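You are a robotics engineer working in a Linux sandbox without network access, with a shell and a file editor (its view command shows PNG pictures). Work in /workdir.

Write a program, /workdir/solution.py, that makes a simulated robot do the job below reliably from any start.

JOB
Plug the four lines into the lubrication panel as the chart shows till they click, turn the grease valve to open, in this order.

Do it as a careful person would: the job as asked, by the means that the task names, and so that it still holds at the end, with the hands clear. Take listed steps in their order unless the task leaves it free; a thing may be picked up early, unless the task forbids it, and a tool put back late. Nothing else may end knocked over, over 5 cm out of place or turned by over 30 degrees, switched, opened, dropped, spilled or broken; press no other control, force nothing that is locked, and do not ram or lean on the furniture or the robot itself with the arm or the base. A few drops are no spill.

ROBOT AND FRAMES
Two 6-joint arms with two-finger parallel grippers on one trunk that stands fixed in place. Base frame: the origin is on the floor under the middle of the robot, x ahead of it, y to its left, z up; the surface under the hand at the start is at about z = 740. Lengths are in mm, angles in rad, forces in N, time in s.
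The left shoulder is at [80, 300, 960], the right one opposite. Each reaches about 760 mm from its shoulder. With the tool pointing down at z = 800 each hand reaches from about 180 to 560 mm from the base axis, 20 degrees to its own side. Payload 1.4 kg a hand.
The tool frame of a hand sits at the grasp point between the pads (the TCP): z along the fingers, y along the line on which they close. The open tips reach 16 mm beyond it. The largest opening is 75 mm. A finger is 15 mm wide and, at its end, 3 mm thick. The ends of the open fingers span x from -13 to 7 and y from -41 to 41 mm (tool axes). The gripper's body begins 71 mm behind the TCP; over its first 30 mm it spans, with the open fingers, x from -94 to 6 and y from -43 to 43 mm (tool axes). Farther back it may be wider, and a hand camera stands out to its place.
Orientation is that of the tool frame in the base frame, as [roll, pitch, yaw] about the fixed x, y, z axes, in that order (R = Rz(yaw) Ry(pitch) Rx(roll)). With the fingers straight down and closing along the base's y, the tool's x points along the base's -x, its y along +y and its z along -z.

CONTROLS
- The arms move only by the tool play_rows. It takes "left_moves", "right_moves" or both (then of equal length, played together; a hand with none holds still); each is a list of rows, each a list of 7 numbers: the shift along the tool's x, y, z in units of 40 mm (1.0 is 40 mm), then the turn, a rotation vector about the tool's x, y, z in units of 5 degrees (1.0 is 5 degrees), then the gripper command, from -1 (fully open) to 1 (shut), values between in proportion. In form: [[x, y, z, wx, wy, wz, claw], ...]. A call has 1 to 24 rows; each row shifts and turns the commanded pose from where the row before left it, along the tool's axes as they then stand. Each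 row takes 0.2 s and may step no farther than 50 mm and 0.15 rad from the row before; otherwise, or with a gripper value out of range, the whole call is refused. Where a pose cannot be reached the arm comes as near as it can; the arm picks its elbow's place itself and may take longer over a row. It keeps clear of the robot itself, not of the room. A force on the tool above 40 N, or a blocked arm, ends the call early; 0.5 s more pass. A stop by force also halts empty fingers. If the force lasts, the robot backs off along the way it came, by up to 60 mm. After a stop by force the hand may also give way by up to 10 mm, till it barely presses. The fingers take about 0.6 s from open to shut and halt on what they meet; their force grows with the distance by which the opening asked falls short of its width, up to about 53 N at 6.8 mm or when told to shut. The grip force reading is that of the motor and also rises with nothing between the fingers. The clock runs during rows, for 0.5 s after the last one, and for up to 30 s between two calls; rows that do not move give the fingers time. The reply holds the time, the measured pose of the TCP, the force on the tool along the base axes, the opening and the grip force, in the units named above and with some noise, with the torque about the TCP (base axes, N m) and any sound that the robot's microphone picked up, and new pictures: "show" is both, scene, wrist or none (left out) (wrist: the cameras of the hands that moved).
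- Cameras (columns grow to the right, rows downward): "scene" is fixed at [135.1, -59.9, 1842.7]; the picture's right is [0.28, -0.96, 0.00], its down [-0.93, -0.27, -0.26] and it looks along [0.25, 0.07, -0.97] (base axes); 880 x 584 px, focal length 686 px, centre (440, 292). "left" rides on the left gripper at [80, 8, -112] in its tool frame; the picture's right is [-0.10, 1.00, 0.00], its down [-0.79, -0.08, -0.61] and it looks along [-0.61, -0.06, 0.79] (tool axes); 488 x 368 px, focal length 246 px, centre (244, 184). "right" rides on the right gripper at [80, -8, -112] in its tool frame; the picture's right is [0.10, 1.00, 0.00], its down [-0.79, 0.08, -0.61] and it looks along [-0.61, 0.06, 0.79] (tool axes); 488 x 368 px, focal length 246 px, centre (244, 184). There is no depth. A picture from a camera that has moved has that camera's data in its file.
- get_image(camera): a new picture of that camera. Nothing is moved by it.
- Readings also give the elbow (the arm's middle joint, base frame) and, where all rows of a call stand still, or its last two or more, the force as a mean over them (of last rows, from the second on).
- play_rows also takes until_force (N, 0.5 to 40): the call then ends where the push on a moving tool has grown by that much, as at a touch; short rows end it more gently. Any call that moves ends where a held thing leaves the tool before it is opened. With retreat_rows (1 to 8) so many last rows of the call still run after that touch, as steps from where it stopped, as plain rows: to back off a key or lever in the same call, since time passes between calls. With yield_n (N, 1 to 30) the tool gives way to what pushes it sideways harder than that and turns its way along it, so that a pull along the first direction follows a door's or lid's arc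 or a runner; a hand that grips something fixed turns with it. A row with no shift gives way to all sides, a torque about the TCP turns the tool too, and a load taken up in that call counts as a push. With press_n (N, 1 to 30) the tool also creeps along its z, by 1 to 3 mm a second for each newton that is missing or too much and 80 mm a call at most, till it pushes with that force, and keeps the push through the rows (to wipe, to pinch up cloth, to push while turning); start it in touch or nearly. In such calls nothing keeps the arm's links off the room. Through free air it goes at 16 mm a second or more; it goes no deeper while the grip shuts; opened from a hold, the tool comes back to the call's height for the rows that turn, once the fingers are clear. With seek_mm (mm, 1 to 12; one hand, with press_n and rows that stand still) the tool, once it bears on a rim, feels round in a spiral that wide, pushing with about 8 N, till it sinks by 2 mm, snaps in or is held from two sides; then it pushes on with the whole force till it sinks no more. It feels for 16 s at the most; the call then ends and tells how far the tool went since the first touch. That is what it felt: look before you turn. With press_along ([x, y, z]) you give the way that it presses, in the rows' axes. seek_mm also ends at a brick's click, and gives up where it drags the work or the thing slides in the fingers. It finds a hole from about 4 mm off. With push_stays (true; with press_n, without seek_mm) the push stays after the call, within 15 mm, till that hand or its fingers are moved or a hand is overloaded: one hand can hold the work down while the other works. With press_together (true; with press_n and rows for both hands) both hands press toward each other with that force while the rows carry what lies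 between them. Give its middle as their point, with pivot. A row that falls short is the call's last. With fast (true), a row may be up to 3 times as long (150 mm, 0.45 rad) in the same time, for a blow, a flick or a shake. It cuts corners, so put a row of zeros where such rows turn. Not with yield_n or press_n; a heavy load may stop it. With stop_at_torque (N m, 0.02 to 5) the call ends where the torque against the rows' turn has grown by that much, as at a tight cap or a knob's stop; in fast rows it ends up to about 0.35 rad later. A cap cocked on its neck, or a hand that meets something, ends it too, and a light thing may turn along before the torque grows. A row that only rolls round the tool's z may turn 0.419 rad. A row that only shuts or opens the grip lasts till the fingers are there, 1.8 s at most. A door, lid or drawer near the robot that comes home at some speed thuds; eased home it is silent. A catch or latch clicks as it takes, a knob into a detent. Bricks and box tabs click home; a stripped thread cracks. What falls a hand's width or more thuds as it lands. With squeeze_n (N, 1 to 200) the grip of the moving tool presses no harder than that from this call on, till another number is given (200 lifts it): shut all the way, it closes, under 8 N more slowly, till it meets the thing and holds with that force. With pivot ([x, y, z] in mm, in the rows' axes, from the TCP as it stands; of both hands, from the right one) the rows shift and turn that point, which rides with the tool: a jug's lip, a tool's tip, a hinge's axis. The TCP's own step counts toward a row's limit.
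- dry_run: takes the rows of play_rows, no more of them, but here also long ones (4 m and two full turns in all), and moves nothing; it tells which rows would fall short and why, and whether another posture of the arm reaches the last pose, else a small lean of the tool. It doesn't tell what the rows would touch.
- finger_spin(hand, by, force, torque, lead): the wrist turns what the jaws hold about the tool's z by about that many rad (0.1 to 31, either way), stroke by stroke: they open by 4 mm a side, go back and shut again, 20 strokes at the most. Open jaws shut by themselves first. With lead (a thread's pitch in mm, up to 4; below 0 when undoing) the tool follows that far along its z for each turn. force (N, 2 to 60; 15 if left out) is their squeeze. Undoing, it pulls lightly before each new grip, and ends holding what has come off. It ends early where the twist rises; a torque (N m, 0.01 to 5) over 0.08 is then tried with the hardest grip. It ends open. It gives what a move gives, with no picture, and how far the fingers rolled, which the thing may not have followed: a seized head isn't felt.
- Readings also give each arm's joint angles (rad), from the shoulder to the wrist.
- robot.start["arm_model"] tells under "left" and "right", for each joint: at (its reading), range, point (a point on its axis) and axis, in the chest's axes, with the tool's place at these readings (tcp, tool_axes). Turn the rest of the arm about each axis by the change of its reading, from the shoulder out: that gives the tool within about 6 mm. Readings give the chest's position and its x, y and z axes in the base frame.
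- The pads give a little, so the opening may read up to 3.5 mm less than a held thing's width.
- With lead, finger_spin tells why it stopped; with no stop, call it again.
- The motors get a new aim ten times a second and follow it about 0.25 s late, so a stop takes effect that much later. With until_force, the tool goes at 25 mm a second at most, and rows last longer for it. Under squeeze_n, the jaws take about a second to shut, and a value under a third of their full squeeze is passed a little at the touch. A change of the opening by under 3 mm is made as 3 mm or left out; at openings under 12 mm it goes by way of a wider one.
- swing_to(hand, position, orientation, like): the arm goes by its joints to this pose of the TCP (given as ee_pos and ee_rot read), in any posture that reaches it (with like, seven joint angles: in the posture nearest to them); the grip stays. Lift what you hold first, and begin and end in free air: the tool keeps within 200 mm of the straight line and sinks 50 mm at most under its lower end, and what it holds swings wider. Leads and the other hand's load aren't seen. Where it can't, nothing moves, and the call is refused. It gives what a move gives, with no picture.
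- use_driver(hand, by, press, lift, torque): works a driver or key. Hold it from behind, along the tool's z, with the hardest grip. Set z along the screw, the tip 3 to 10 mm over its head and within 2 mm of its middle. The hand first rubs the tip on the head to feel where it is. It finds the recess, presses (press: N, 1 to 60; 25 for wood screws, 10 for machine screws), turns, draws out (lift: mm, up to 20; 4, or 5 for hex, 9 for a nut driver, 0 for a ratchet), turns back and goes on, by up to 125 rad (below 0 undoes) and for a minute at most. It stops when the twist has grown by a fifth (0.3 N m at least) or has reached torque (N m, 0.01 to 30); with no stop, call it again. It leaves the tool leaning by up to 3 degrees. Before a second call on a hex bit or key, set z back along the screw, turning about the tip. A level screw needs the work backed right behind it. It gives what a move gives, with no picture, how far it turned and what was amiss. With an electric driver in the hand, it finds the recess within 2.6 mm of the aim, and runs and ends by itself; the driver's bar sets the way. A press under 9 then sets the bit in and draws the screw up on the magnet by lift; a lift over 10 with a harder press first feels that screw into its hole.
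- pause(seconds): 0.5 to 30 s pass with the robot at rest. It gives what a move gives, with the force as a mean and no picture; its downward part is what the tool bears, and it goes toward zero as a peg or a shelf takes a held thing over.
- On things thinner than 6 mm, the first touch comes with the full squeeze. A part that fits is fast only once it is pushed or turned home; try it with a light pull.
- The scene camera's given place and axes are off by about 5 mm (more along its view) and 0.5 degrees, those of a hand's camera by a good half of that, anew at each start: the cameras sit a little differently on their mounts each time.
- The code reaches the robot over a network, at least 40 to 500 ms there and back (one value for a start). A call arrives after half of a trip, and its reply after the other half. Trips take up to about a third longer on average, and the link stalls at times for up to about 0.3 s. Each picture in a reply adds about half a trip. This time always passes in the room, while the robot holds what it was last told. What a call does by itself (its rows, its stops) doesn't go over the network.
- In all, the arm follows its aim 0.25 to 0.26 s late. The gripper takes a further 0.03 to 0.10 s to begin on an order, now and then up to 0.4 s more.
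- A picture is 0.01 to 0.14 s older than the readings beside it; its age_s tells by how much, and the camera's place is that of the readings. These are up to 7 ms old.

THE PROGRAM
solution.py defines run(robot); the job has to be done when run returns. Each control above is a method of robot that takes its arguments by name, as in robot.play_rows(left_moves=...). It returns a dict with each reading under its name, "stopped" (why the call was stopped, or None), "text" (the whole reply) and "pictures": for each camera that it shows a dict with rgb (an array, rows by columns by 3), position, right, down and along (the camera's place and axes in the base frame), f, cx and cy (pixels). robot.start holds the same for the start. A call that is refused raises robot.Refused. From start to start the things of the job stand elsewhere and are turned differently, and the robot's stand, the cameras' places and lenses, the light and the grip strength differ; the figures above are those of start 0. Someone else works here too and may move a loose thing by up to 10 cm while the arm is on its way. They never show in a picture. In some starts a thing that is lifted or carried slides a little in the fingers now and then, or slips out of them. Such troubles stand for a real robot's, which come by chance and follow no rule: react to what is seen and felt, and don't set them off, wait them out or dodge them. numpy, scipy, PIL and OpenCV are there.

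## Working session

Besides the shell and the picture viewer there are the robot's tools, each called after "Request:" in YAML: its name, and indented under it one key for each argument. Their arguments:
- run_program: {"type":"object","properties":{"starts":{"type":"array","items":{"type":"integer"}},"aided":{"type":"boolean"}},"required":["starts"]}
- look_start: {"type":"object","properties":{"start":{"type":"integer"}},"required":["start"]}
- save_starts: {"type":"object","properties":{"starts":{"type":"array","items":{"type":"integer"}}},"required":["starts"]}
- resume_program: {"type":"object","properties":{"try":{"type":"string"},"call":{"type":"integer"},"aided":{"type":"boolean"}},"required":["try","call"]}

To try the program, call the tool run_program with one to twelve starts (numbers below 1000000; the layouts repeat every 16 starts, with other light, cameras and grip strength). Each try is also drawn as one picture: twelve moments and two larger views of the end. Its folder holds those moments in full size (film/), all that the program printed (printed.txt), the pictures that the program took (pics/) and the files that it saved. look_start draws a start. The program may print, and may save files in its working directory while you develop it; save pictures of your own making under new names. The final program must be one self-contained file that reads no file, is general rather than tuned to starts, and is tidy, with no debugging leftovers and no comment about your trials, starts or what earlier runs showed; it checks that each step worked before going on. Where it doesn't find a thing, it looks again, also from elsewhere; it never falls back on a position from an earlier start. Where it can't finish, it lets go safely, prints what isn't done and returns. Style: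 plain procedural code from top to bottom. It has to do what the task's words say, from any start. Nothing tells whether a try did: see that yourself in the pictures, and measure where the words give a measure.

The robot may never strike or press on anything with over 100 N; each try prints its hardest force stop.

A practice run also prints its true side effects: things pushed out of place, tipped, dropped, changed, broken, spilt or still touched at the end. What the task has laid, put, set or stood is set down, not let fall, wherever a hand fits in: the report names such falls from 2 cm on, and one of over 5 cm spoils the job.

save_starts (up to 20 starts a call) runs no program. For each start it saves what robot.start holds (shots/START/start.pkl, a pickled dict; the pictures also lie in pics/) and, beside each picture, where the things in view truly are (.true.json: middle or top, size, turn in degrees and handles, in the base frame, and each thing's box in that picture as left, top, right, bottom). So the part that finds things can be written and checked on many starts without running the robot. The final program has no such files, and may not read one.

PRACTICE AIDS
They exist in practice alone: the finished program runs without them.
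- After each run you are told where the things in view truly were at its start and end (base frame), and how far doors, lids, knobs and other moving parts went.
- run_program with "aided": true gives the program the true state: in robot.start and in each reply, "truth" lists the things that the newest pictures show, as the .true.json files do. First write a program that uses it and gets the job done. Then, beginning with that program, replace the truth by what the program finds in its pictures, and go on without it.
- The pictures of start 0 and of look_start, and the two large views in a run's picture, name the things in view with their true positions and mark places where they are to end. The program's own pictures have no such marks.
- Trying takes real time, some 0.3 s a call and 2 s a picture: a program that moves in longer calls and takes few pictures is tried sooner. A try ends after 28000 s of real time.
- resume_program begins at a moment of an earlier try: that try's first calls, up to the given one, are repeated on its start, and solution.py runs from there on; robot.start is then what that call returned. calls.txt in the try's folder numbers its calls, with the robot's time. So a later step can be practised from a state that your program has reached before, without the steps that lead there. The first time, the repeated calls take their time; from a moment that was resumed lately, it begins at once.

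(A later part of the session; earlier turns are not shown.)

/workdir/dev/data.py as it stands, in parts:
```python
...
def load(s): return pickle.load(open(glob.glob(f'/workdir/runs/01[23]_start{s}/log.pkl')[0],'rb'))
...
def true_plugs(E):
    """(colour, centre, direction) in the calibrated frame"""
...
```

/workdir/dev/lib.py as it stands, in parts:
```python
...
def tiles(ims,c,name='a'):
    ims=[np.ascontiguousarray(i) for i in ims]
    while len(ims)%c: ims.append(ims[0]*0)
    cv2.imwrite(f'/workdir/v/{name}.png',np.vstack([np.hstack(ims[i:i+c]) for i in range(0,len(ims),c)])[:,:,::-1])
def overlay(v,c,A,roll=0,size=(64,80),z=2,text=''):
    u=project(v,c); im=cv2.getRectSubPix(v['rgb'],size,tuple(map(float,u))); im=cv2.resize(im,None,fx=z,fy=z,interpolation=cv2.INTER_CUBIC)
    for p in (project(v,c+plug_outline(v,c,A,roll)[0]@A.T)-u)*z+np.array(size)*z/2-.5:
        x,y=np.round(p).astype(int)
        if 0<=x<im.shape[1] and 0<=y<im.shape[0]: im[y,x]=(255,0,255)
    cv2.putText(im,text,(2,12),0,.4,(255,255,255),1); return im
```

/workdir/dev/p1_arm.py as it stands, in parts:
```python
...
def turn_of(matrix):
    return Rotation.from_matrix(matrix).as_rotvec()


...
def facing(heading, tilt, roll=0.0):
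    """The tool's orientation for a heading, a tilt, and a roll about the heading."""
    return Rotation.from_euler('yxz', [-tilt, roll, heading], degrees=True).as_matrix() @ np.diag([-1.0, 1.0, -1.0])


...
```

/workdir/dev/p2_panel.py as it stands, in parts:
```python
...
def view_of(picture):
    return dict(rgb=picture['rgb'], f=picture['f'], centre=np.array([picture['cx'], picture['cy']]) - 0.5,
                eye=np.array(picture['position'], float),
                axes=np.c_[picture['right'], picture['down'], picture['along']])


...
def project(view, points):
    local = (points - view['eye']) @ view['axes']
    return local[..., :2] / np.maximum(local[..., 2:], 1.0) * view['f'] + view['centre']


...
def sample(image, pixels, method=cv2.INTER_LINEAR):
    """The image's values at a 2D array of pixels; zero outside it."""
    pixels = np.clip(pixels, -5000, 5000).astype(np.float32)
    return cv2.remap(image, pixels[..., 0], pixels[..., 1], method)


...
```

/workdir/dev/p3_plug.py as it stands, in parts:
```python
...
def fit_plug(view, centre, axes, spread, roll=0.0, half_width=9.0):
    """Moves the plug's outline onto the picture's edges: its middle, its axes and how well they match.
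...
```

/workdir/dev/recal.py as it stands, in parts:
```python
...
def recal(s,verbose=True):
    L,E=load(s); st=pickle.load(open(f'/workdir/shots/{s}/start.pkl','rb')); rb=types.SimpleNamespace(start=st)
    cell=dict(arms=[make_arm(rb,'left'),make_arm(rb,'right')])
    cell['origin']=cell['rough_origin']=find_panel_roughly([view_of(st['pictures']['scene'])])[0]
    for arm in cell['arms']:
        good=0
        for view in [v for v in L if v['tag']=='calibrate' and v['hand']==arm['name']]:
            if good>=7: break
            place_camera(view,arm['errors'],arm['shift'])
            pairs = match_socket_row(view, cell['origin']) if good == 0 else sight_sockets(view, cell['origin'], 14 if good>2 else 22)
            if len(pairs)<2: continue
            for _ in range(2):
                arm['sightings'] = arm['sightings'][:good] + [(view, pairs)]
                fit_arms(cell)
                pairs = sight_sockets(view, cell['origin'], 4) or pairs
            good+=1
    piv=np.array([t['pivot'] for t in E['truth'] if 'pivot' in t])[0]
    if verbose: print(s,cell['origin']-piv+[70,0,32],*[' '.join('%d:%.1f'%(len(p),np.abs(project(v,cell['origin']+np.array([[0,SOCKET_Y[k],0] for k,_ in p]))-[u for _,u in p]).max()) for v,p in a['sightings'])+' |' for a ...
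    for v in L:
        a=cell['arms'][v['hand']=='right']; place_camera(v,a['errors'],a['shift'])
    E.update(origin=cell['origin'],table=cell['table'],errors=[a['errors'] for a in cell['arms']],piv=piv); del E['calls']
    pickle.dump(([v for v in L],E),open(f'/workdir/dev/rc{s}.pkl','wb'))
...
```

```bash
cd /workdir; cat dev/devtools.py dev/lib.py dev/data.py dev/e9.py dev/e10.py dev/t1.py dev/sheet.py
```

```text
# ---- development only
import pickle, time
np.set_printoptions(suppress=True, linewidth=170, precision=2)
LOG = []; CALLS = []; META = {}
_look = look
def look(arm, tag=''):
    import inspect
    v = _look(arm)
    v['tag'] = tag or inspect.stack()[1].function; v['hand'] = arm['name']; v['errors'] = arm['errors'].copy(); v['n'] = len(LOG)
    v['truth'] = arm.get('reply', {}).get('truth'); v['t'] = arm.get('reply', {}).get('t')
    LOG.append(v)
    return v
_note = note_reply
def note_reply(arm, reply):
    _note(arm, reply); arm['reply'] = reply
    if 'aim' in arm: CALLS.append(dict(h=arm['name'], aim=arm['aim'], read=arm['read'], q=arm['q'], f=arm['force'], m=reply[arm['name'] + '_moment'], t=reply['t'], stopped=reply['stopped'], text=reply['text'], w=arm['width'], n=len(LOG)))
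def dump(**extra):
    pickle.dump((LOG, dict(META, calls=CALLS)), open('log.pkl', 'wb'))
def run(robot):
    try: run2(robot)
    finally: dump()
def extra(r): return [l for l in r['text'].split('\n') if not l.startswith(('left_','right_','chest','t:','left joints','right joints','stops so far'))]
KP=np.array([80,80,80,10,10,10.])
def qaim(arm):
    q=arm['q'].copy()
    for _ in range(30):
        p,Q,ax,pt=forward(arm,q); miss=np.r_[(arm['aim'][0]-p)/300,turn_of(arm['aim'][1]@Q.T)]
        q=q+np.linalg.solve(np.r_[np.cross(ax,p-pt).T/300,ax.T],miss)*0.7
    return q
import types,time,sys
for f in ('p1_arm','p2_panel','p3_plug','data'): exec(open(f'/workdir/dev/{f}.py').read())
np.set_printoptions(suppress=True, linewidth=170, precision=2)
def tiles(ims,c,name='a'):
    ims=[np.ascontiguousarray(i) for i in ims]
    while len(ims)%c: ims.append(ims[0]*0)
    cv2.imwrite(f'/workdir/v/{name}.png',np.vstack([np.hstack(ims[i:i+c]) for i in range(0,len(ims),c)])[:,:,::-1])
def overlay(v,c,A,roll=0,size=(64,80),z=2,text=''):
    u=project(v,c); im=cv2.getRectSubPix(v['rgb'],size,tuple(map(float,u))); im=cv2.resize(im,None,fx=z,fy=z,interpolation=cv2.INTER_CUBIC)
    for p in (project(v,c+plug_outline(v,c,A,roll)[0]@A.T)-u)*z+np.array(size)*z/2-.5:
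        x,y=np.round(p).astype(int)
        if 0<=x<im.shape[1] and 0<=y<im.shape[0]: im[y,x]=(255,0,255)
    cv2.putText(im,text,(2,12),0,.4,(255,255,255),1); return im
import pickle,glob,numpy as np
def load(s): return pickle.load(open(glob.glob(f'/workdir/runs/01[23]_start{s}/log.pkl')[0],'rb'))
def rc(s): return pickle.load(open(f'/workdir/dev/rc{s}.pkl','rb'))
def true_plugs(E):
    """(colour, centre, direction) in the calibrated frame"""
    off=E['origin']-E['piv']+[70,0,32]; out=[]
    for T in [t for t in E['truth'] if t['name'].endswith('grease line')]:
        col=T['name'].split()[0]
        for t in E['truth']:
            if t['name']==col+' line plug':
                c=np.array(t['centre']); e=min((np.array(k) for k in T['corners']),key=lambda k:np.linalg.norm(k-c)); d=(c-e)/np.linalg.norm(c-e)
                out.append((col,c+off,d))
    return out
def grab(cell,arm,st,colour,tilt=25):
    T=[t for t in st['truth'] if t['name'].startswith(colour)]
    c=max((np.array(t['centre']) for t in T if 'plug' in t['name']),key=lambda c:c[1]*arm['side'])
    e=max((np.array(k) for k in T[0]['corners']),key=lambda c:c[1]*arm['side']); d=unit(c-e); hd=heading_of(d)
    R=facing(hd,tilt); c[2]=cell['table']+7
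    P=c-d*13+UP*10.5
    arm['opening']=32
    move(arm,(P+UP*70,R)); look(arm,'above')
    move(arm,(P+UP*25,R)); settle(arm,P+UP*25,R); look(arm,'near')
    for h in (12,5):
        nudge(arm,P+UP*h-true_pose(arm)[0])
    for i in range(8):
        p=true_pose(arm)[0]; nudge(arm,(P-p)*[.7,.7,0]-UP*3); p2=true_pose(arm)[0]
        if p2[2]-p[2]>-0.6 and i>0: break
    look(arm,'down')
    r=set_opening(arm,0,5); print('width',arm['width'],true_pose(arm)[0]-P,arm['force']); look(arm,'shut')
    p,Q=true_pose(arm); c[2]=p[2]-10.5; tipl=Q.T@(c+d*26-p); tipl[1]=0; print('tip in tool',tipl, np.degrees(turn_of(Q@R.T)))
    move(arm,(P+UP*60,R),step=20); look(arm,'lift'); print('width',arm['width'])
    return tipl
def run2(robot):
    st=robot.start
    cell=dict(arms=[make_arm(robot,'left'),make_arm(robot,'right')])
    o,s=find_panel_roughly([view_of(st['pictures']['scene'])]); print('rough',o,s)
    cell['origin']=cell['rough_origin']=o
    for arm in cell['arms']:
        print(calibrate(cell,arm),cell['origin'],arm['errors'],[len(p) for _,p in arm['sightings']])
    for colour,k,hand,fudge in (('blue',0,0,[0,0.5,0]),('red',7,1,[0,-1.5,0.8])):
        arm=cell['arms'][hand]; tilt=25
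        tipl=grab(cell,arm,st,colour)
        S=cell['origin']+[0,SOCKET_Y[k],0]+fudge; R=facing(0,tilt); G=S-R@tipl
        move(arm,(G+[-50,0,25],R),(G+[-30,0,0],R),step=20)
        print('width',arm['width'])
        if arm['width']<5: park(arm); continue
        for h in (20,10,5,3,2,1):
            p,Q=true_pose(arm); r=nudge(arm,G-AHEAD*h-p,turn_of(R@Q.T))
        look(arm,'1')
        bias=qaim(arm)-arm['q']
        p,Q,ax,pt=forward(arm,arm['q']); lev=np.cross(ax,p+Q@tipl-pt); JF=lev@AHEAD/1000
        J=np.r_[lev.T,ax.T]
        def state(F):
            s=posture(arm,arm['q'],arm['play']); s['give']=s['give']-SAG_PER_NM*JF*F
            p,Q=bend(s,arm['errors'],*arm['read']); p=p+arm['shift']
            return np.r_[p+Q@tipl-S,turn_of(Q@R.T)]
        F=0; e=state(0)
        print(arm['limits'].T,arm['q'])
        def aim(d,F):
            qg,_=solve_arm(arm,G+AHEAD*d,R,arm['q'])
            return forward(arm,qg+bias+JF*F*(1/KP+SAG_PER_NM))[:2]
        for i,F in enumerate((0,2,4,6,8,0)):
            r=play(arm,[aim(e[0]+(3 if F else 0),F)])
            e=state(F); print(i,'F',F,e[:3],np.degrees(e[3:]),arm['force'],arm['width'],extra(r))
        look(arm,'in')
        for top in (14,18,22,26,30,35):
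            n=int(np.ceil(top/5)); d0=e[0]
            ramp=[aim(d0+(13-d0)*min(1,k/n*1.3),top*k/n) for k in range(1,n+1)]
            r=play(arm,ramp+ramp[-1:]+[aim(min(13,d0+2),top*k/n) for k in range(n-1,-1,-1)])
            e=state(0); print('top',top,r['t'],e[:3],np.degrees(e[3:]),arm['force'],arm['width'],extra(r))
            look(arm,f'top{top}')
        for F in (-4,-8,-12,0):
            r=play(arm,[aim(e[0],F)]); print('pull',F,state(F)[:3],extra(r))
        look(arm,'end')
        p,Q=true_pose(arm); move(arm,(p,Q))
        print('relax',state(0))
        set_opening(arm,28); look(arm,'open')
        p,Q=true_pose(arm)
        move(arm,(p+[-10,0,50],R),step=20); look(arm,'off')
        park(arm)
def run2(robot):
    st=robot.start
    cell=dict(arms=[make_arm(robot,'left'),make_arm(robot,'right')])
    o,s=find_panel_roughly([view_of(st['pictures']['scene'])])
    cell['origin']=cell['rough_origin']=o
    for arm in cell['arms']:
        ok=calibrate(cell,arm)
    piv=np.array([t['pivot'] for t in st['truth'] if 'pivot' in t] or [[0,0,0]])[0]
    print(cell['origin']-piv+[70,0,32],[len(p) for a in cell['arms'] for _,p in a['sightings']])
    META.update(origin=cell['origin'],table=cell['table'],errors=[a['errors'] for a in cell['arms']],truth=st['truth'])
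    for arm in cell['arms']:
        arm['opening']=0
        for y in (130,390):
            ok=move(arm,(np.array([285,y*arm['side'],870.]),facing(0,-15))); look(arm,'survey')
            if not ok: print('short',true_pose(arm)[0])
    for arm in cell['arms']:
      arm['opening']=32
      for T in [t for t in st['truth'] if t['name'].endswith('grease line')]:
        col=T['name'].split()[0]
        for t in st['truth']:
            if t['name']!=col+' line plug' or t['centre'][2]>760: continue
            c=np.array(t['centre']); e=min((np.array(k) for k in T['corners']),key=lambda k:np.linalg.norm(k-c)); d=unit((c-e)*[1,1,0]); hd=heading_of(d)
            if c[1]*arm['side']<0: continue
            R=facing(hd,25); P=c-d*13+UP*80
            if not reaches(arm,P,R):
                az=heading_of(P-arm['points'][0]); hd=az+np.clip(wrap(hd-az),-105,105); R=facing(hd,25); P=c-level(hd)*13+UP*80
                if not reaches(arm,P,R): continue
            if P[0]>cell['origin'][0]-50 and abs(P[1]-cell['origin'][1])<330: P[2]+=25
            p,Q=true_pose(arm); move(arm,(np.r_[p[:2],870],Q),(np.r_[P[:2],870],R),(P,R)); v=look(arm,'above'); v['plug']=(col,c,d)
      park(arm)
exec(open('/workdir/dev/lib.py').read())
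ims=[];R=[]
for s in range(16):
    L,E=rc(s)
    for v in [v for v in L if v['tag']=='above']:
        col,c,d=min(true_plugs(E),key=lambda p:np.linalg.norm(p[1]-v['plug'][1])+100*(p[0]!=v['plug'][0]))
        t0=time.time()
        g=np.mgrid[-60:61:2.,-60:61:2.].reshape(2,-1).T
        f=spot_plugs(v,col,np.c_[c[:2]+g+[.7,.3],np.full(len(g),E['table']+7)]); t1=time.time()
        if not f: print('none',s,col); continue
        c2,A,m=fit_plug(v,f[0][1],lying(f[0][2]),(3,2,.01,.01,6))
        e=lying(heading_of(d)).T@(c2-c); e0=lying(heading_of(d)).T@(f[0][1]-c)
        R.append([f[0][0],f[1][0] if len(f)>1 else 0,m,e0[0],e0[1],wrap(f[0][2]-heading_of(d)),e[0],e[1],wrap(heading_of(A[:,0])-heading_of(d)),t1-t0,time.time()-t1])
        if abs(e[0])>3 or abs(e[1])>2.5 or abs(R[-1][8])>5 or R[-1][1]>0: print(s,col,np.array(R[-1]))
        ims.append(overlay(v,c2,A,text='%d %.2f %.2f'%(s,f[0][0],m)))
R=np.array(R); print(R.mean(0),R.std(0),R.min(0),R.max(0),sep='\n'); tiles(ims,15)
import sys,pickle,numpy as np,cv2
# usage: sheet.py run_dir first last [x y w h scale cols]
L,_=pickle.load(open(sys.argv[1]+'/log.pkl','rb'))
a=sys.argv[2:]
idx=[int(i) for i in a[0].split(',')] if ',' in a[0] else range(int(a[0].split(':')[0]),min(int(a[0].split(':')[1]),len(L)))
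x,y,w,h,s,c=[float(k) if i==4 else int(k) for i,k in enumerate(a[1:])] if len(a)>1 else (0,0,488,368,1,4)
ims=[]
for i in idx:
    v=L[i]; im=v['rgb'][:,:,::-1]
    if im.shape[1]>500: im=cv2.resize(im,(int(w*s),int(h*s)),interpolation=cv2.INTER_AREA)
    else: im=cv2.resize(im[y:y+h,x:x+w],(int(w*s),int(h*s)),interpolation=cv2.INTER_CUBIC)
    im=im.copy(); cv2.putText(im,f"{i} {v['tag']}",(4,18),0,.6,(255,255,255),2); ims.append(im)
while len(ims)%c: ims.append(ims[0]*0)
cv2.imwrite('v/a.png',np.vstack([np.hstack(ims[i:i+c]) for i in range(0,len(ims),c)]))
```

View /workdir/start0/pics/000_scene.png

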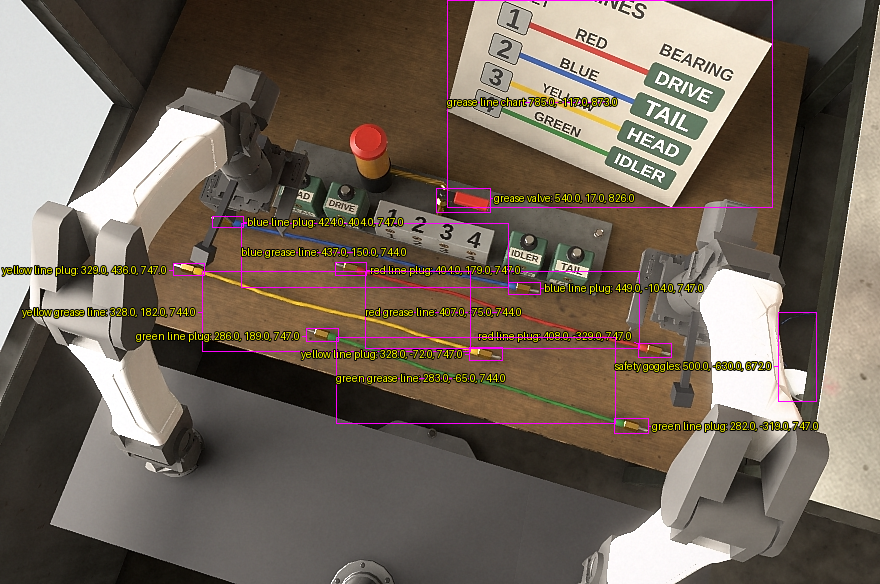

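```bash
cd /workdir; cat > dev/t2.py <<'E'
exec(open('/workdir/dev/lib.py').read())
ims=[]
for s in (0,5,6):
    L,E=rc(s)
    for v in [v for v in L if v['tag']=='survey']:
        im=v['rgb'].copy()
        ims.append(im)
tiles(ims,4)
L,E=rc(0)
for t in E['truth']: print({k:(np.round(v).tolist() if k in('centre','size','pivot') else '..') if k!='name' else v for k,v in t.items()})
E
python3 dev/t2.py; ls shots shots/0
```

```text
{'name': 'red grease line', 'centre': [407.0, -75.0, 744.0], 'corners': '..', 'top_z': '..'}
{'name': 'red line plug', 'centre': [404.0, 179.0, 747.0], 'size': [14.0, 16.0, 52.0], 'yaw': '..', 'tilt': '..', 'foot_top_z': '..'}
{'name': 'red line plug', 'centre': [408.0, -329.0, 747.0], 'size': [14.0, 16.0, 52.0], 'yaw': '..', 'tilt': '..', 'foot_top_z': '..'}
{'name': 'yellow grease line', 'centre': [328.0, 182.0, 744.0], 'corners': '..', 'top_z': '..'}
{'name': 'yellow line plug', 'centre': [329.0, 436.0, 747.0], 'size': [14.0, 16.0, 52.0], 'yaw': '..', 'tilt': '..', 'foot_top_z': '..'}
{'name': 'yellow line plug', 'centre': [328.0, -72.0, 747.0], 'size': [14.0, 16.0, 52.0], 'yaw': '..', 'tilt': '..', 'foot_top_z': '..'}
{'name': 'blue grease line', 'centre': [437.0, 150.0, 744.0], 'corners': '..', 'top_z': '..'}
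{'name': 'blue line plug', 'centre': [424.0, 404.0, 747.0], 'size': [14.0, 16.0, 52.0], 'yaw': '..', 'tilt': '..', 'foot_top_z': '..'}
{'name': 'blue line plug', 'centre': [449.0, -104.0, 747.0], 'size': [14.0, 16.0, 52.0], 'yaw': '..', 'tilt': '..', 'foot_top_z': '..'}
{'name': 'green grease line', 'centre': [283.0, -65.0, 744.0], 'corners': '..', 'top_z': '..'}
{'name': 'green line plug', 'centre': [286.0, 189.0, 747.0], 'size': [14.0, 16.0, 52.0], 'yaw': '..', 'tilt': '..', 'foot_top_z': '..'}
{'name': 'green line plug', 'centre': [282.0, -319.0, 747.0], 'size': [14.0, 16.0, 52.0], 'yaw': '..', 'tilt': '..', 'foot_top_z': '..'}
{'name': 'grease valve', 'centre': [540.0, 17.0, 826.0], 'handles': '..', 'moves': '..', 'axis': '..', 'pivot': [540.0, 60.0, 822.0], 'now': '..', 'shut_open': '..'}
{'name': 'safety goggles', 'centre': [500.0, -630.0, 672.0], 'size': [164.0, 159.0, 76.0], 'yaw': '..', 'tilt': '..', 'foot_top_z': '..'}
{'name': 'grease line chart', 'centre': [785.0, -117.0, 873.0], 'size': [420.0, 193.0, 265.0], 'yaw': '..', 'tilt': '..', 'foot_top_z': '..'}
shots:
0
1
10
11
12
13
14
15
2
3
4
5
6
7
8
9

shots/0:
pics
start.pkl
```

View /workdir/v/a.png

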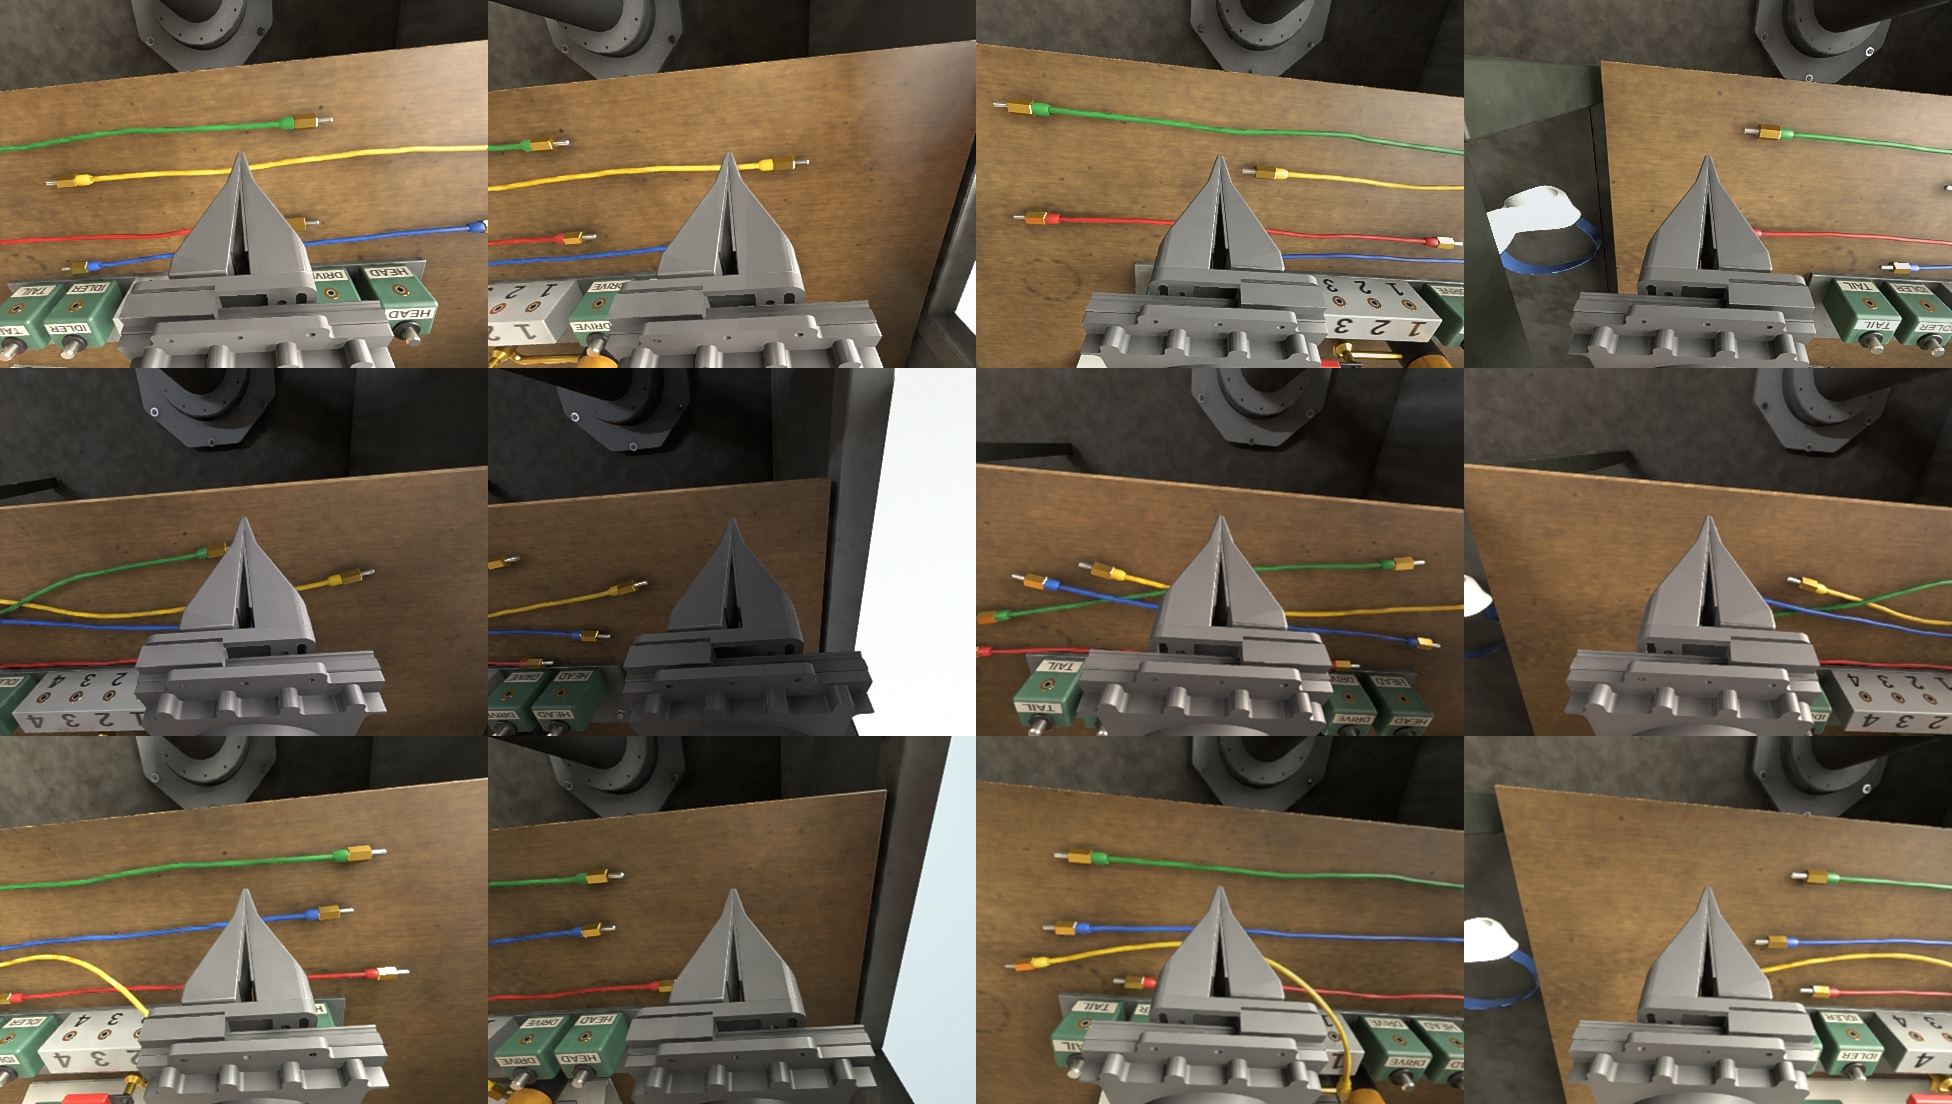

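```bash
cd /workdir; cat > dev/t3.py <<'E'
exec(open('/workdir/dev/lib.py').read())
ims=[]
C=dict(red=(255,40,40),blue=(60,100,255),green=(0,200,0),yellow=(255,220,0))
for s in range(16):
    L,E=rc(s)
    st=pickle.load(open(f'shots/{s}/start.pkl','rb'))
    v=view_of(st['pictures']['scene'])
    sc=.45
    ys=np.arange(600,-600,-1/sc); xs=np.arange(720,120,-1/sc)
    Y,X=np.meshgrid(ys,xs)
    im=sample(v['rgb'],project(v,np.stack([X,Y,0*X+745],-1)),cv2.INTER_CUBIC).copy()
    px=lambda p:(int((600-p[1])*sc),int((720-p[0])*sc))
    for col,c,d in true_plugs(E):
        cv2.arrowedLine(im,px(c-d*26),px(c+d*40),(255,255,255),1,tipLength=.3)
    for y in(300,-300): cv2.circle(im,px([130,y]),4,(255,0,255),-1)
    cv2.putText(im,'%d o=%d,%d'%(s,*E['origin'][:2]),(4,16),0,.55,(0,255,255),2)
    ims.append(im)
tiles(ims,4)
E
python3 dev/t3.py
```

```text
(no output)
```

View /workdir/v/a.png

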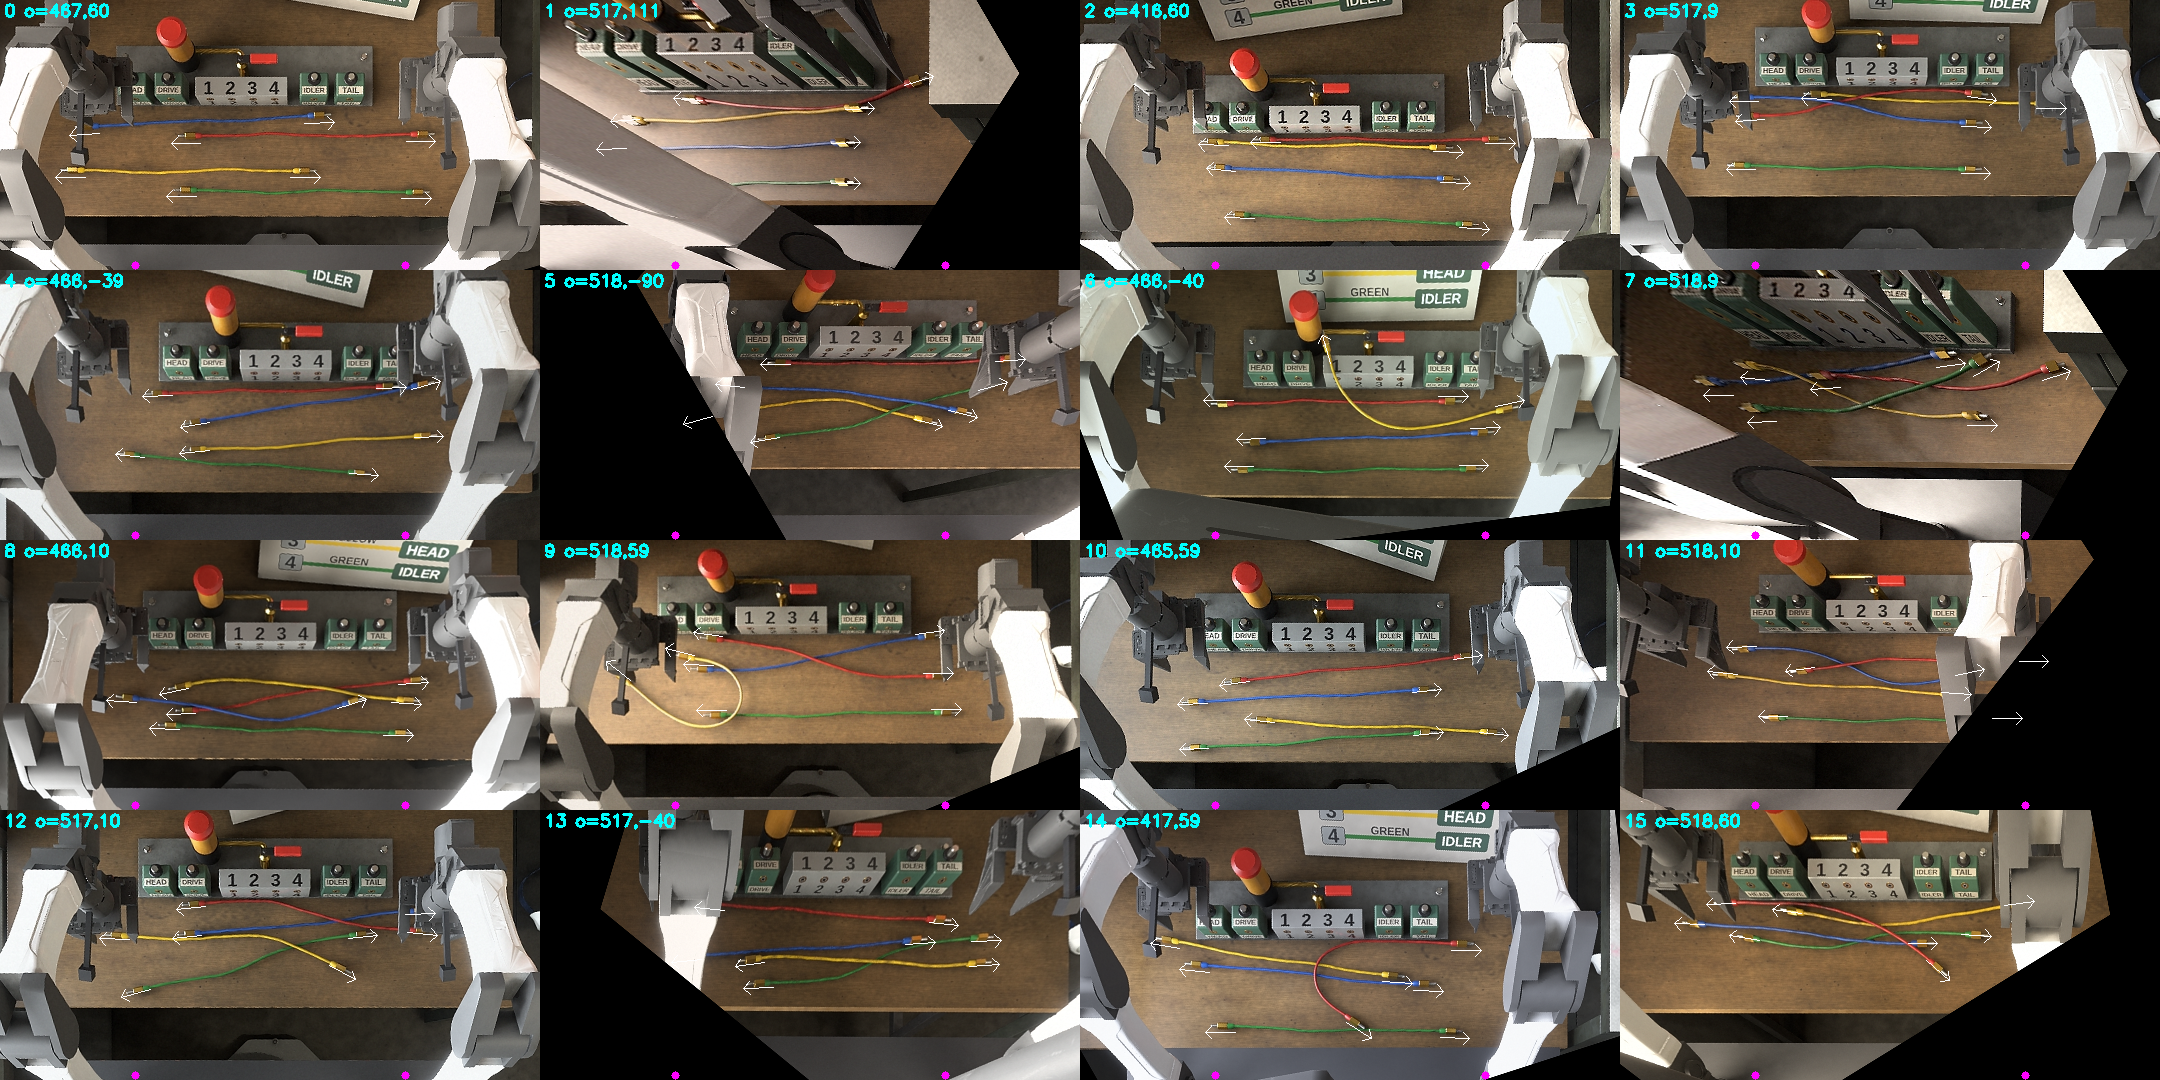

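```bash
cd /workdir; cat > dev/t4.py <<'E'
exec(open('/workdir/dev/lib.py').read())
for s in (3,7,12,15):
    L,E=rc(s)
    for t in E['truth']:
        if t['name'].endswith('grease line'): print(s,t['name'][:3],t['top_z'],np.round(t['corners']).astype(int).tolist())
ims=[]
for s in (3,7,12,13,15,8):
    L,E=rc(s)
    for v in [v for v in L if v['tag']=='survey'][::2]:
        ims.append(v['rgb'][120:300])
tiles(ims,4)
E
python3 dev/t4.py; ls runs/011_start0 runs/011_start0/film
```

```text
3 red 749.0 [[507, -173, 747], [456, 281, 747], [456, 281, 747], [507, -173, 747]]
3 yel 747.0 [[502, 133, 747], [502, 133, 747], [482, -327, 747], [482, -327, 747]]
3 blu 749.0 [[496, 294, 747], [496, 294, 747], [441, -161, 747], [441, -161, 747]]
3 gre 747.0 [[337, -159, 747], [346, 301, 747], [346, 301, 747], [337, -159, 747]]
7 red 747.0 [[478, -340, 747], [460, 113, 747], [460, 113, 747], [478, -340, 747]]
7 yel 748.0 [[476, 270, 748], [476, 270, 748], [376, -174, 747], [376, -174, 747]]
7 blu 747.0 [[506, -104, 747], [442, 351, 747], [442, 351, 747], [506, -104, 747]]
7 gre 750.0 [[486, -187, 747], [386, 254, 747], [386, 254, 747], [486, -187, 747]]
12 red 748.0 [[508, 144, 747], [508, 144, 747], [449, -308, 747], [449, -308, 747]]
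12 yel 749.0 [[435, 314, 747], [435, 314, 747], [376, -134, 747], [376, -134, 747]]
12 blu 747.0 [[490, -304, 747], [442, 153, 747], [442, 153, 747], [490, -304, 747]]
12 gre 747.0 [[437, -176, 747], [322, 267, 747], [322, 267, 747], [437, -176, 747]]
15 red 753.0 [[514, 344, 747], [514, 344, 747], [385, -84, 748], [385, -84, 748]]
15 yel 747.0 [[509, -258, 747], [492, 198, 747], [492, 198, 747], [509, -258, 747]]
15 blu 748.0 [[466, 414, 747], [466, 414, 747], [424, -43, 747], [424, -43, 747]]
15 gre 747.0 [[445, -163, 747], [432, 293, 747], [432, 293, 747], [445, -163, 747]]
runs/011_start0:
calls.txt
film
film.png
log.pkl
pics
printed.txt
solution.py

runs/011_start0/film:
00_0s.png
01_20s.png
02_31s.png
03_51s.png
04_62s.png
05_79s.png
06_91s.png
07_112s.png
08_125s.png
09_148s.png
10_168s.png
11_197s.png
```

View /workdir/runs/011_start0/film.png

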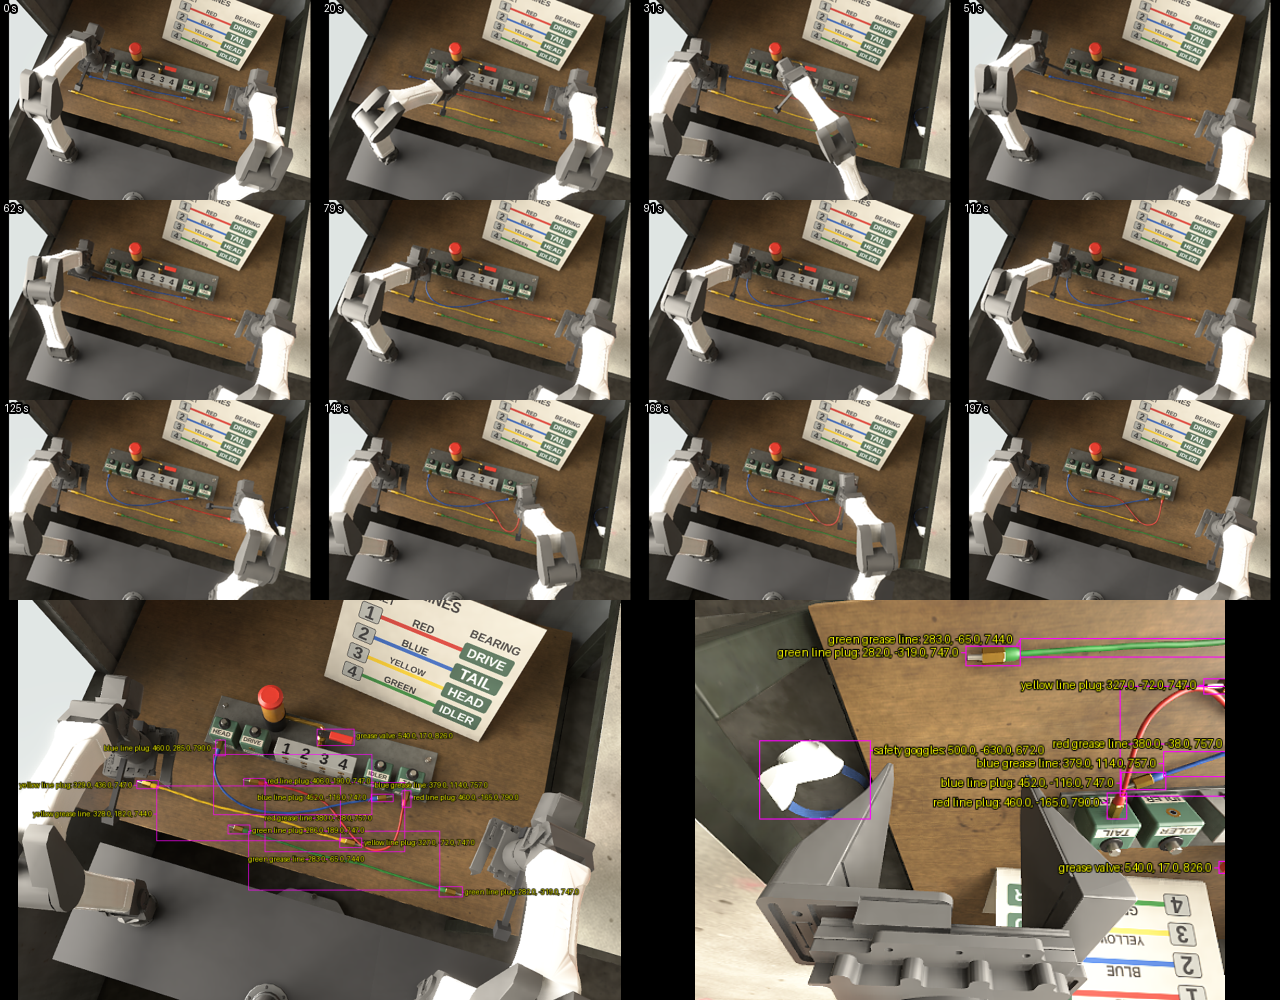

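```bash
cd /workdir; cat > dev/t5.py <<'E'
exec(open('/workdir/dev/lib.py').read())
ims=[]
for r in sorted(glob.glob('runs/0[01][019]_start*'))[-4:]:
    try: L,M=pickle.load(open(r+'/log.pkl','rb'))
    except: continue
    print(r,[v['tag'] for v in L if v['tag']!='calibrate'])
    for v in L:
        if v['tag'] in('down','shut','lift','1','in'):
            im=cv2.resize(v['rgb'][110:230,200:290],None,fx=3,fy=3,interpolation=cv2.INTER_CUBIC); cv2.putText(im,r[5:8]+v['tag'],(2,14),0,.5,(255,255,255),1); ims.append(im)
tiles(ims[-15:],5)
E
python3 dev/t5.py
```

```text
runs/009_start0 ['above', 'near', 'down', 'shut', 'lift', '1', 'in', 'end', 'open', 'off', 'above', 'near', 'down', 'shut', 'lift', '1', 'in', 'end', 'open', 'off']
runs/010_start0 ['above', 'near', 'down', 'shut', 'lift', '1', 'in3', 'end', 'open', 'off', 'above', 'near', 'down', 'shut', 'lift', '1', 'in3', 'in7', 'end', 'open', 'off']
runs/011_start0 ['above', 'near', 'down', 'shut', 'lift', '1', 'in', 'top14', 'top18', 'top22', 'top26', 'top30', 'top35', 'end', 'open', 'off', 'above', 'near', 'down', 'shut', 'lift', '1', 'in', 'top14', 'top18', 'top22', 'top26', 'top30', 'top35', 'end', 'open', 'off']
```

View /workdir/v/a.png

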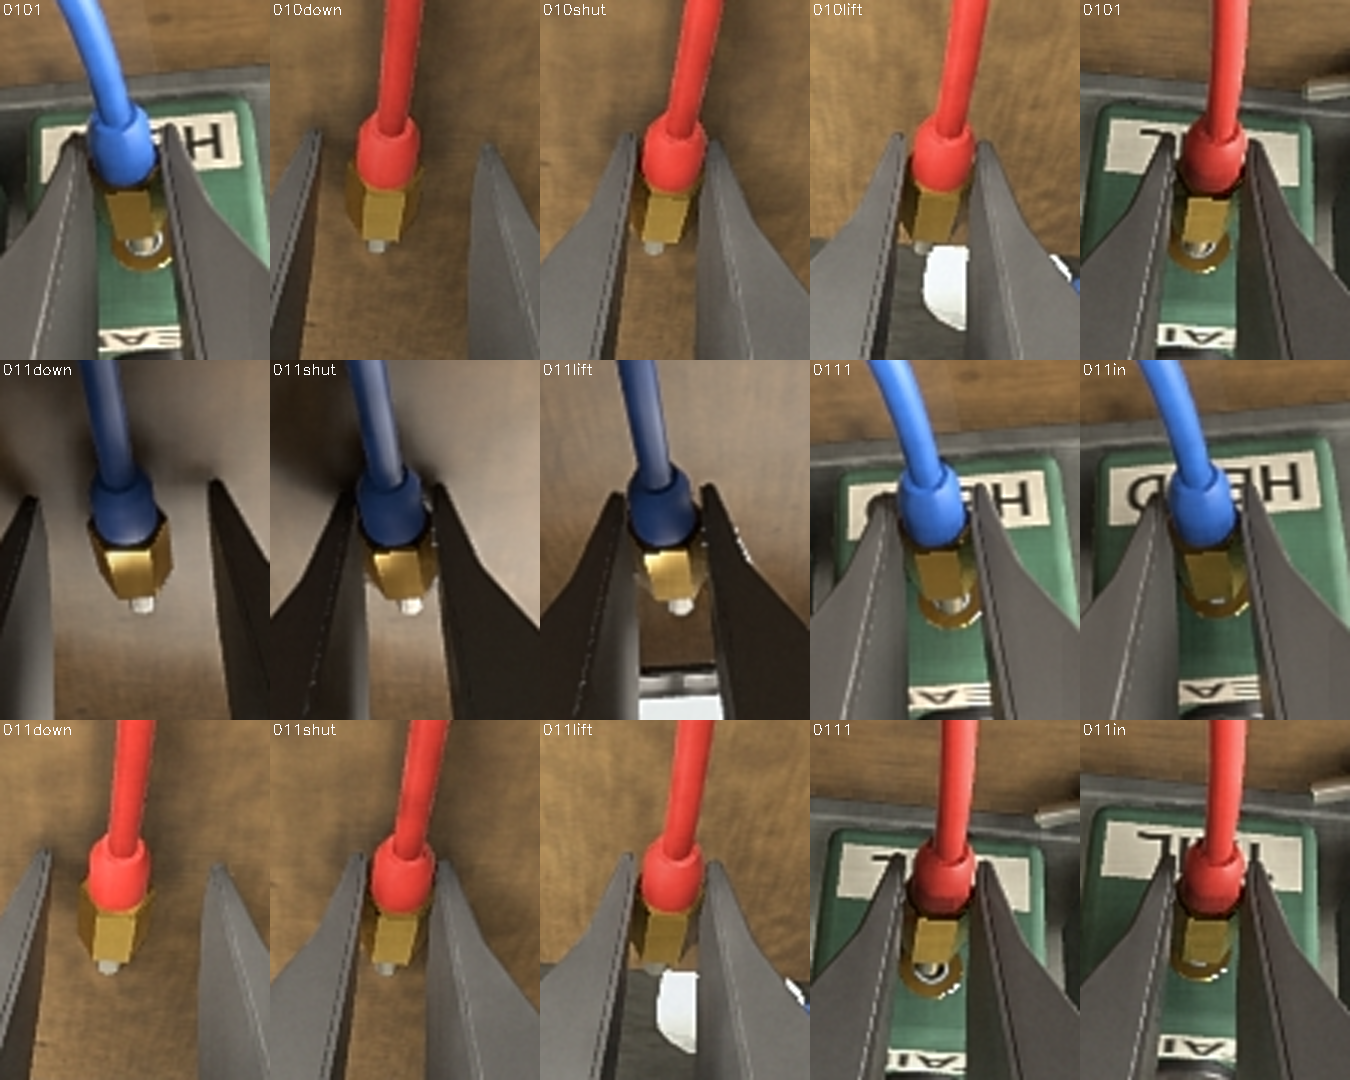

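```bash
cd /workdir; cat > dev/t6.py <<'E'
exec(open('/workdir/dev/lib.py').read())
ims=[]
A0=facing(0,25).T
for r in ('runs/009_start0','runs/010_start0','runs/011_start0'):
    L,M=pickle.load(open(r+'/log.pkl','rb'))
    for v in L:
        if v['tag'] in('shut','lift','1'):
            p,Q=v['tool']
            c=p+Q@A0@[13,0,-10.5]; A=Q@A0
            c2,A2,m=fit_plug(v,c,A,(2.5,2.5,1,3,1.5),0,6.5)
            tip=A.T@(c2+A2[:,0]*26-p)
            pix=project(v,c2+A2[:,0]*26)
            print(r[5:8],v['hand'][0],v['tag'],tip,np.degrees(turn_of(A.T@A2)),round(m,2),pix)
            ims.append(overlay(v,c2,A2,size=(40,60),z=5))
tiles(ims,9)
E
python3 dev/t6.py
```

```text
009 l shut [ 38.48   0.66 -10.26] [ 0.   -0.53  0.8 ] 0.4 [246.82 192.08]
009 l lift [ 40.43   0.26 -10.59] [ 0.   -1.    0.52] 0.47 [246.67 192.45]
009 l 1 [40.18 -0.07 -8.63] [-0.   -3.85  0.2 ] 0.39 [246.85 195.52]
009 r shut [ 36.71   0.01 -12.17] [ 0.   -0.73 -0.19] 0.47 [238.58 191.76]
009 r lift [ 36.63   0.56 -13.09] [0.   1.12 1.07] 0.42 [239.29 190.7 ]
009 r 1 [38.29 -0.84 -8.93] [ 0.   -5.01 -1.35] 0.39 [237.12 196.69]
010 l shut [42.33  0.6  -9.3 ] [-0.   -0.41  0.51] 0.38 [246.56 191.58]
010 l lift [42.37  0.89 -9.14] [ 0.   -0.92  0.72] 0.49 [246.73 191.79]
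010 l 1 [42.36 -0.3  -8.04] [ 0.   -3.22 -0.01] 0.37 [246.17 192.78]
010 r shut [ 40.23  -0.08 -10.26] [-0.   -1.46 -1.38] 0.51 [237.54 192.2 ]
010 r lift [ 41.02  -0.   -10.77] [ 0.   -0.71 -1.12] 0.45 [237.67 191.71]
010 r 1 [41.08  0.16 -9.47] [ 0.   -1.82 -0.15] 0.4 [238.31 193.7 ]
011 l shut [41.53  0.07 -8.66] [-0.   -2.03  0.44] 0.36 [246.4  191.64]
011 l lift [43.33 -0.26 -8.96] [ 0.   -0.87  0.54] 0.48 [246.54 191.81]
011 l 1 [42.8   0.46 -8.76] [ 0.   -1.79  2.14] 0.37 [248.36 191.63]
011 r shut [ 40.53  -0.99 -10.13] [-0.   -1.38 -0.92] 0.48 [237.66 192.54]
011 r lift [ 40.84  -0.31 -11.02] [-0.    0.09  0.08] 0.44 [238.6  191.24]
011 r 1 [41.47 -0.95 -8.59] [ 0.   -2.58 -0.95] 0.4 [237.58 194.71]
```

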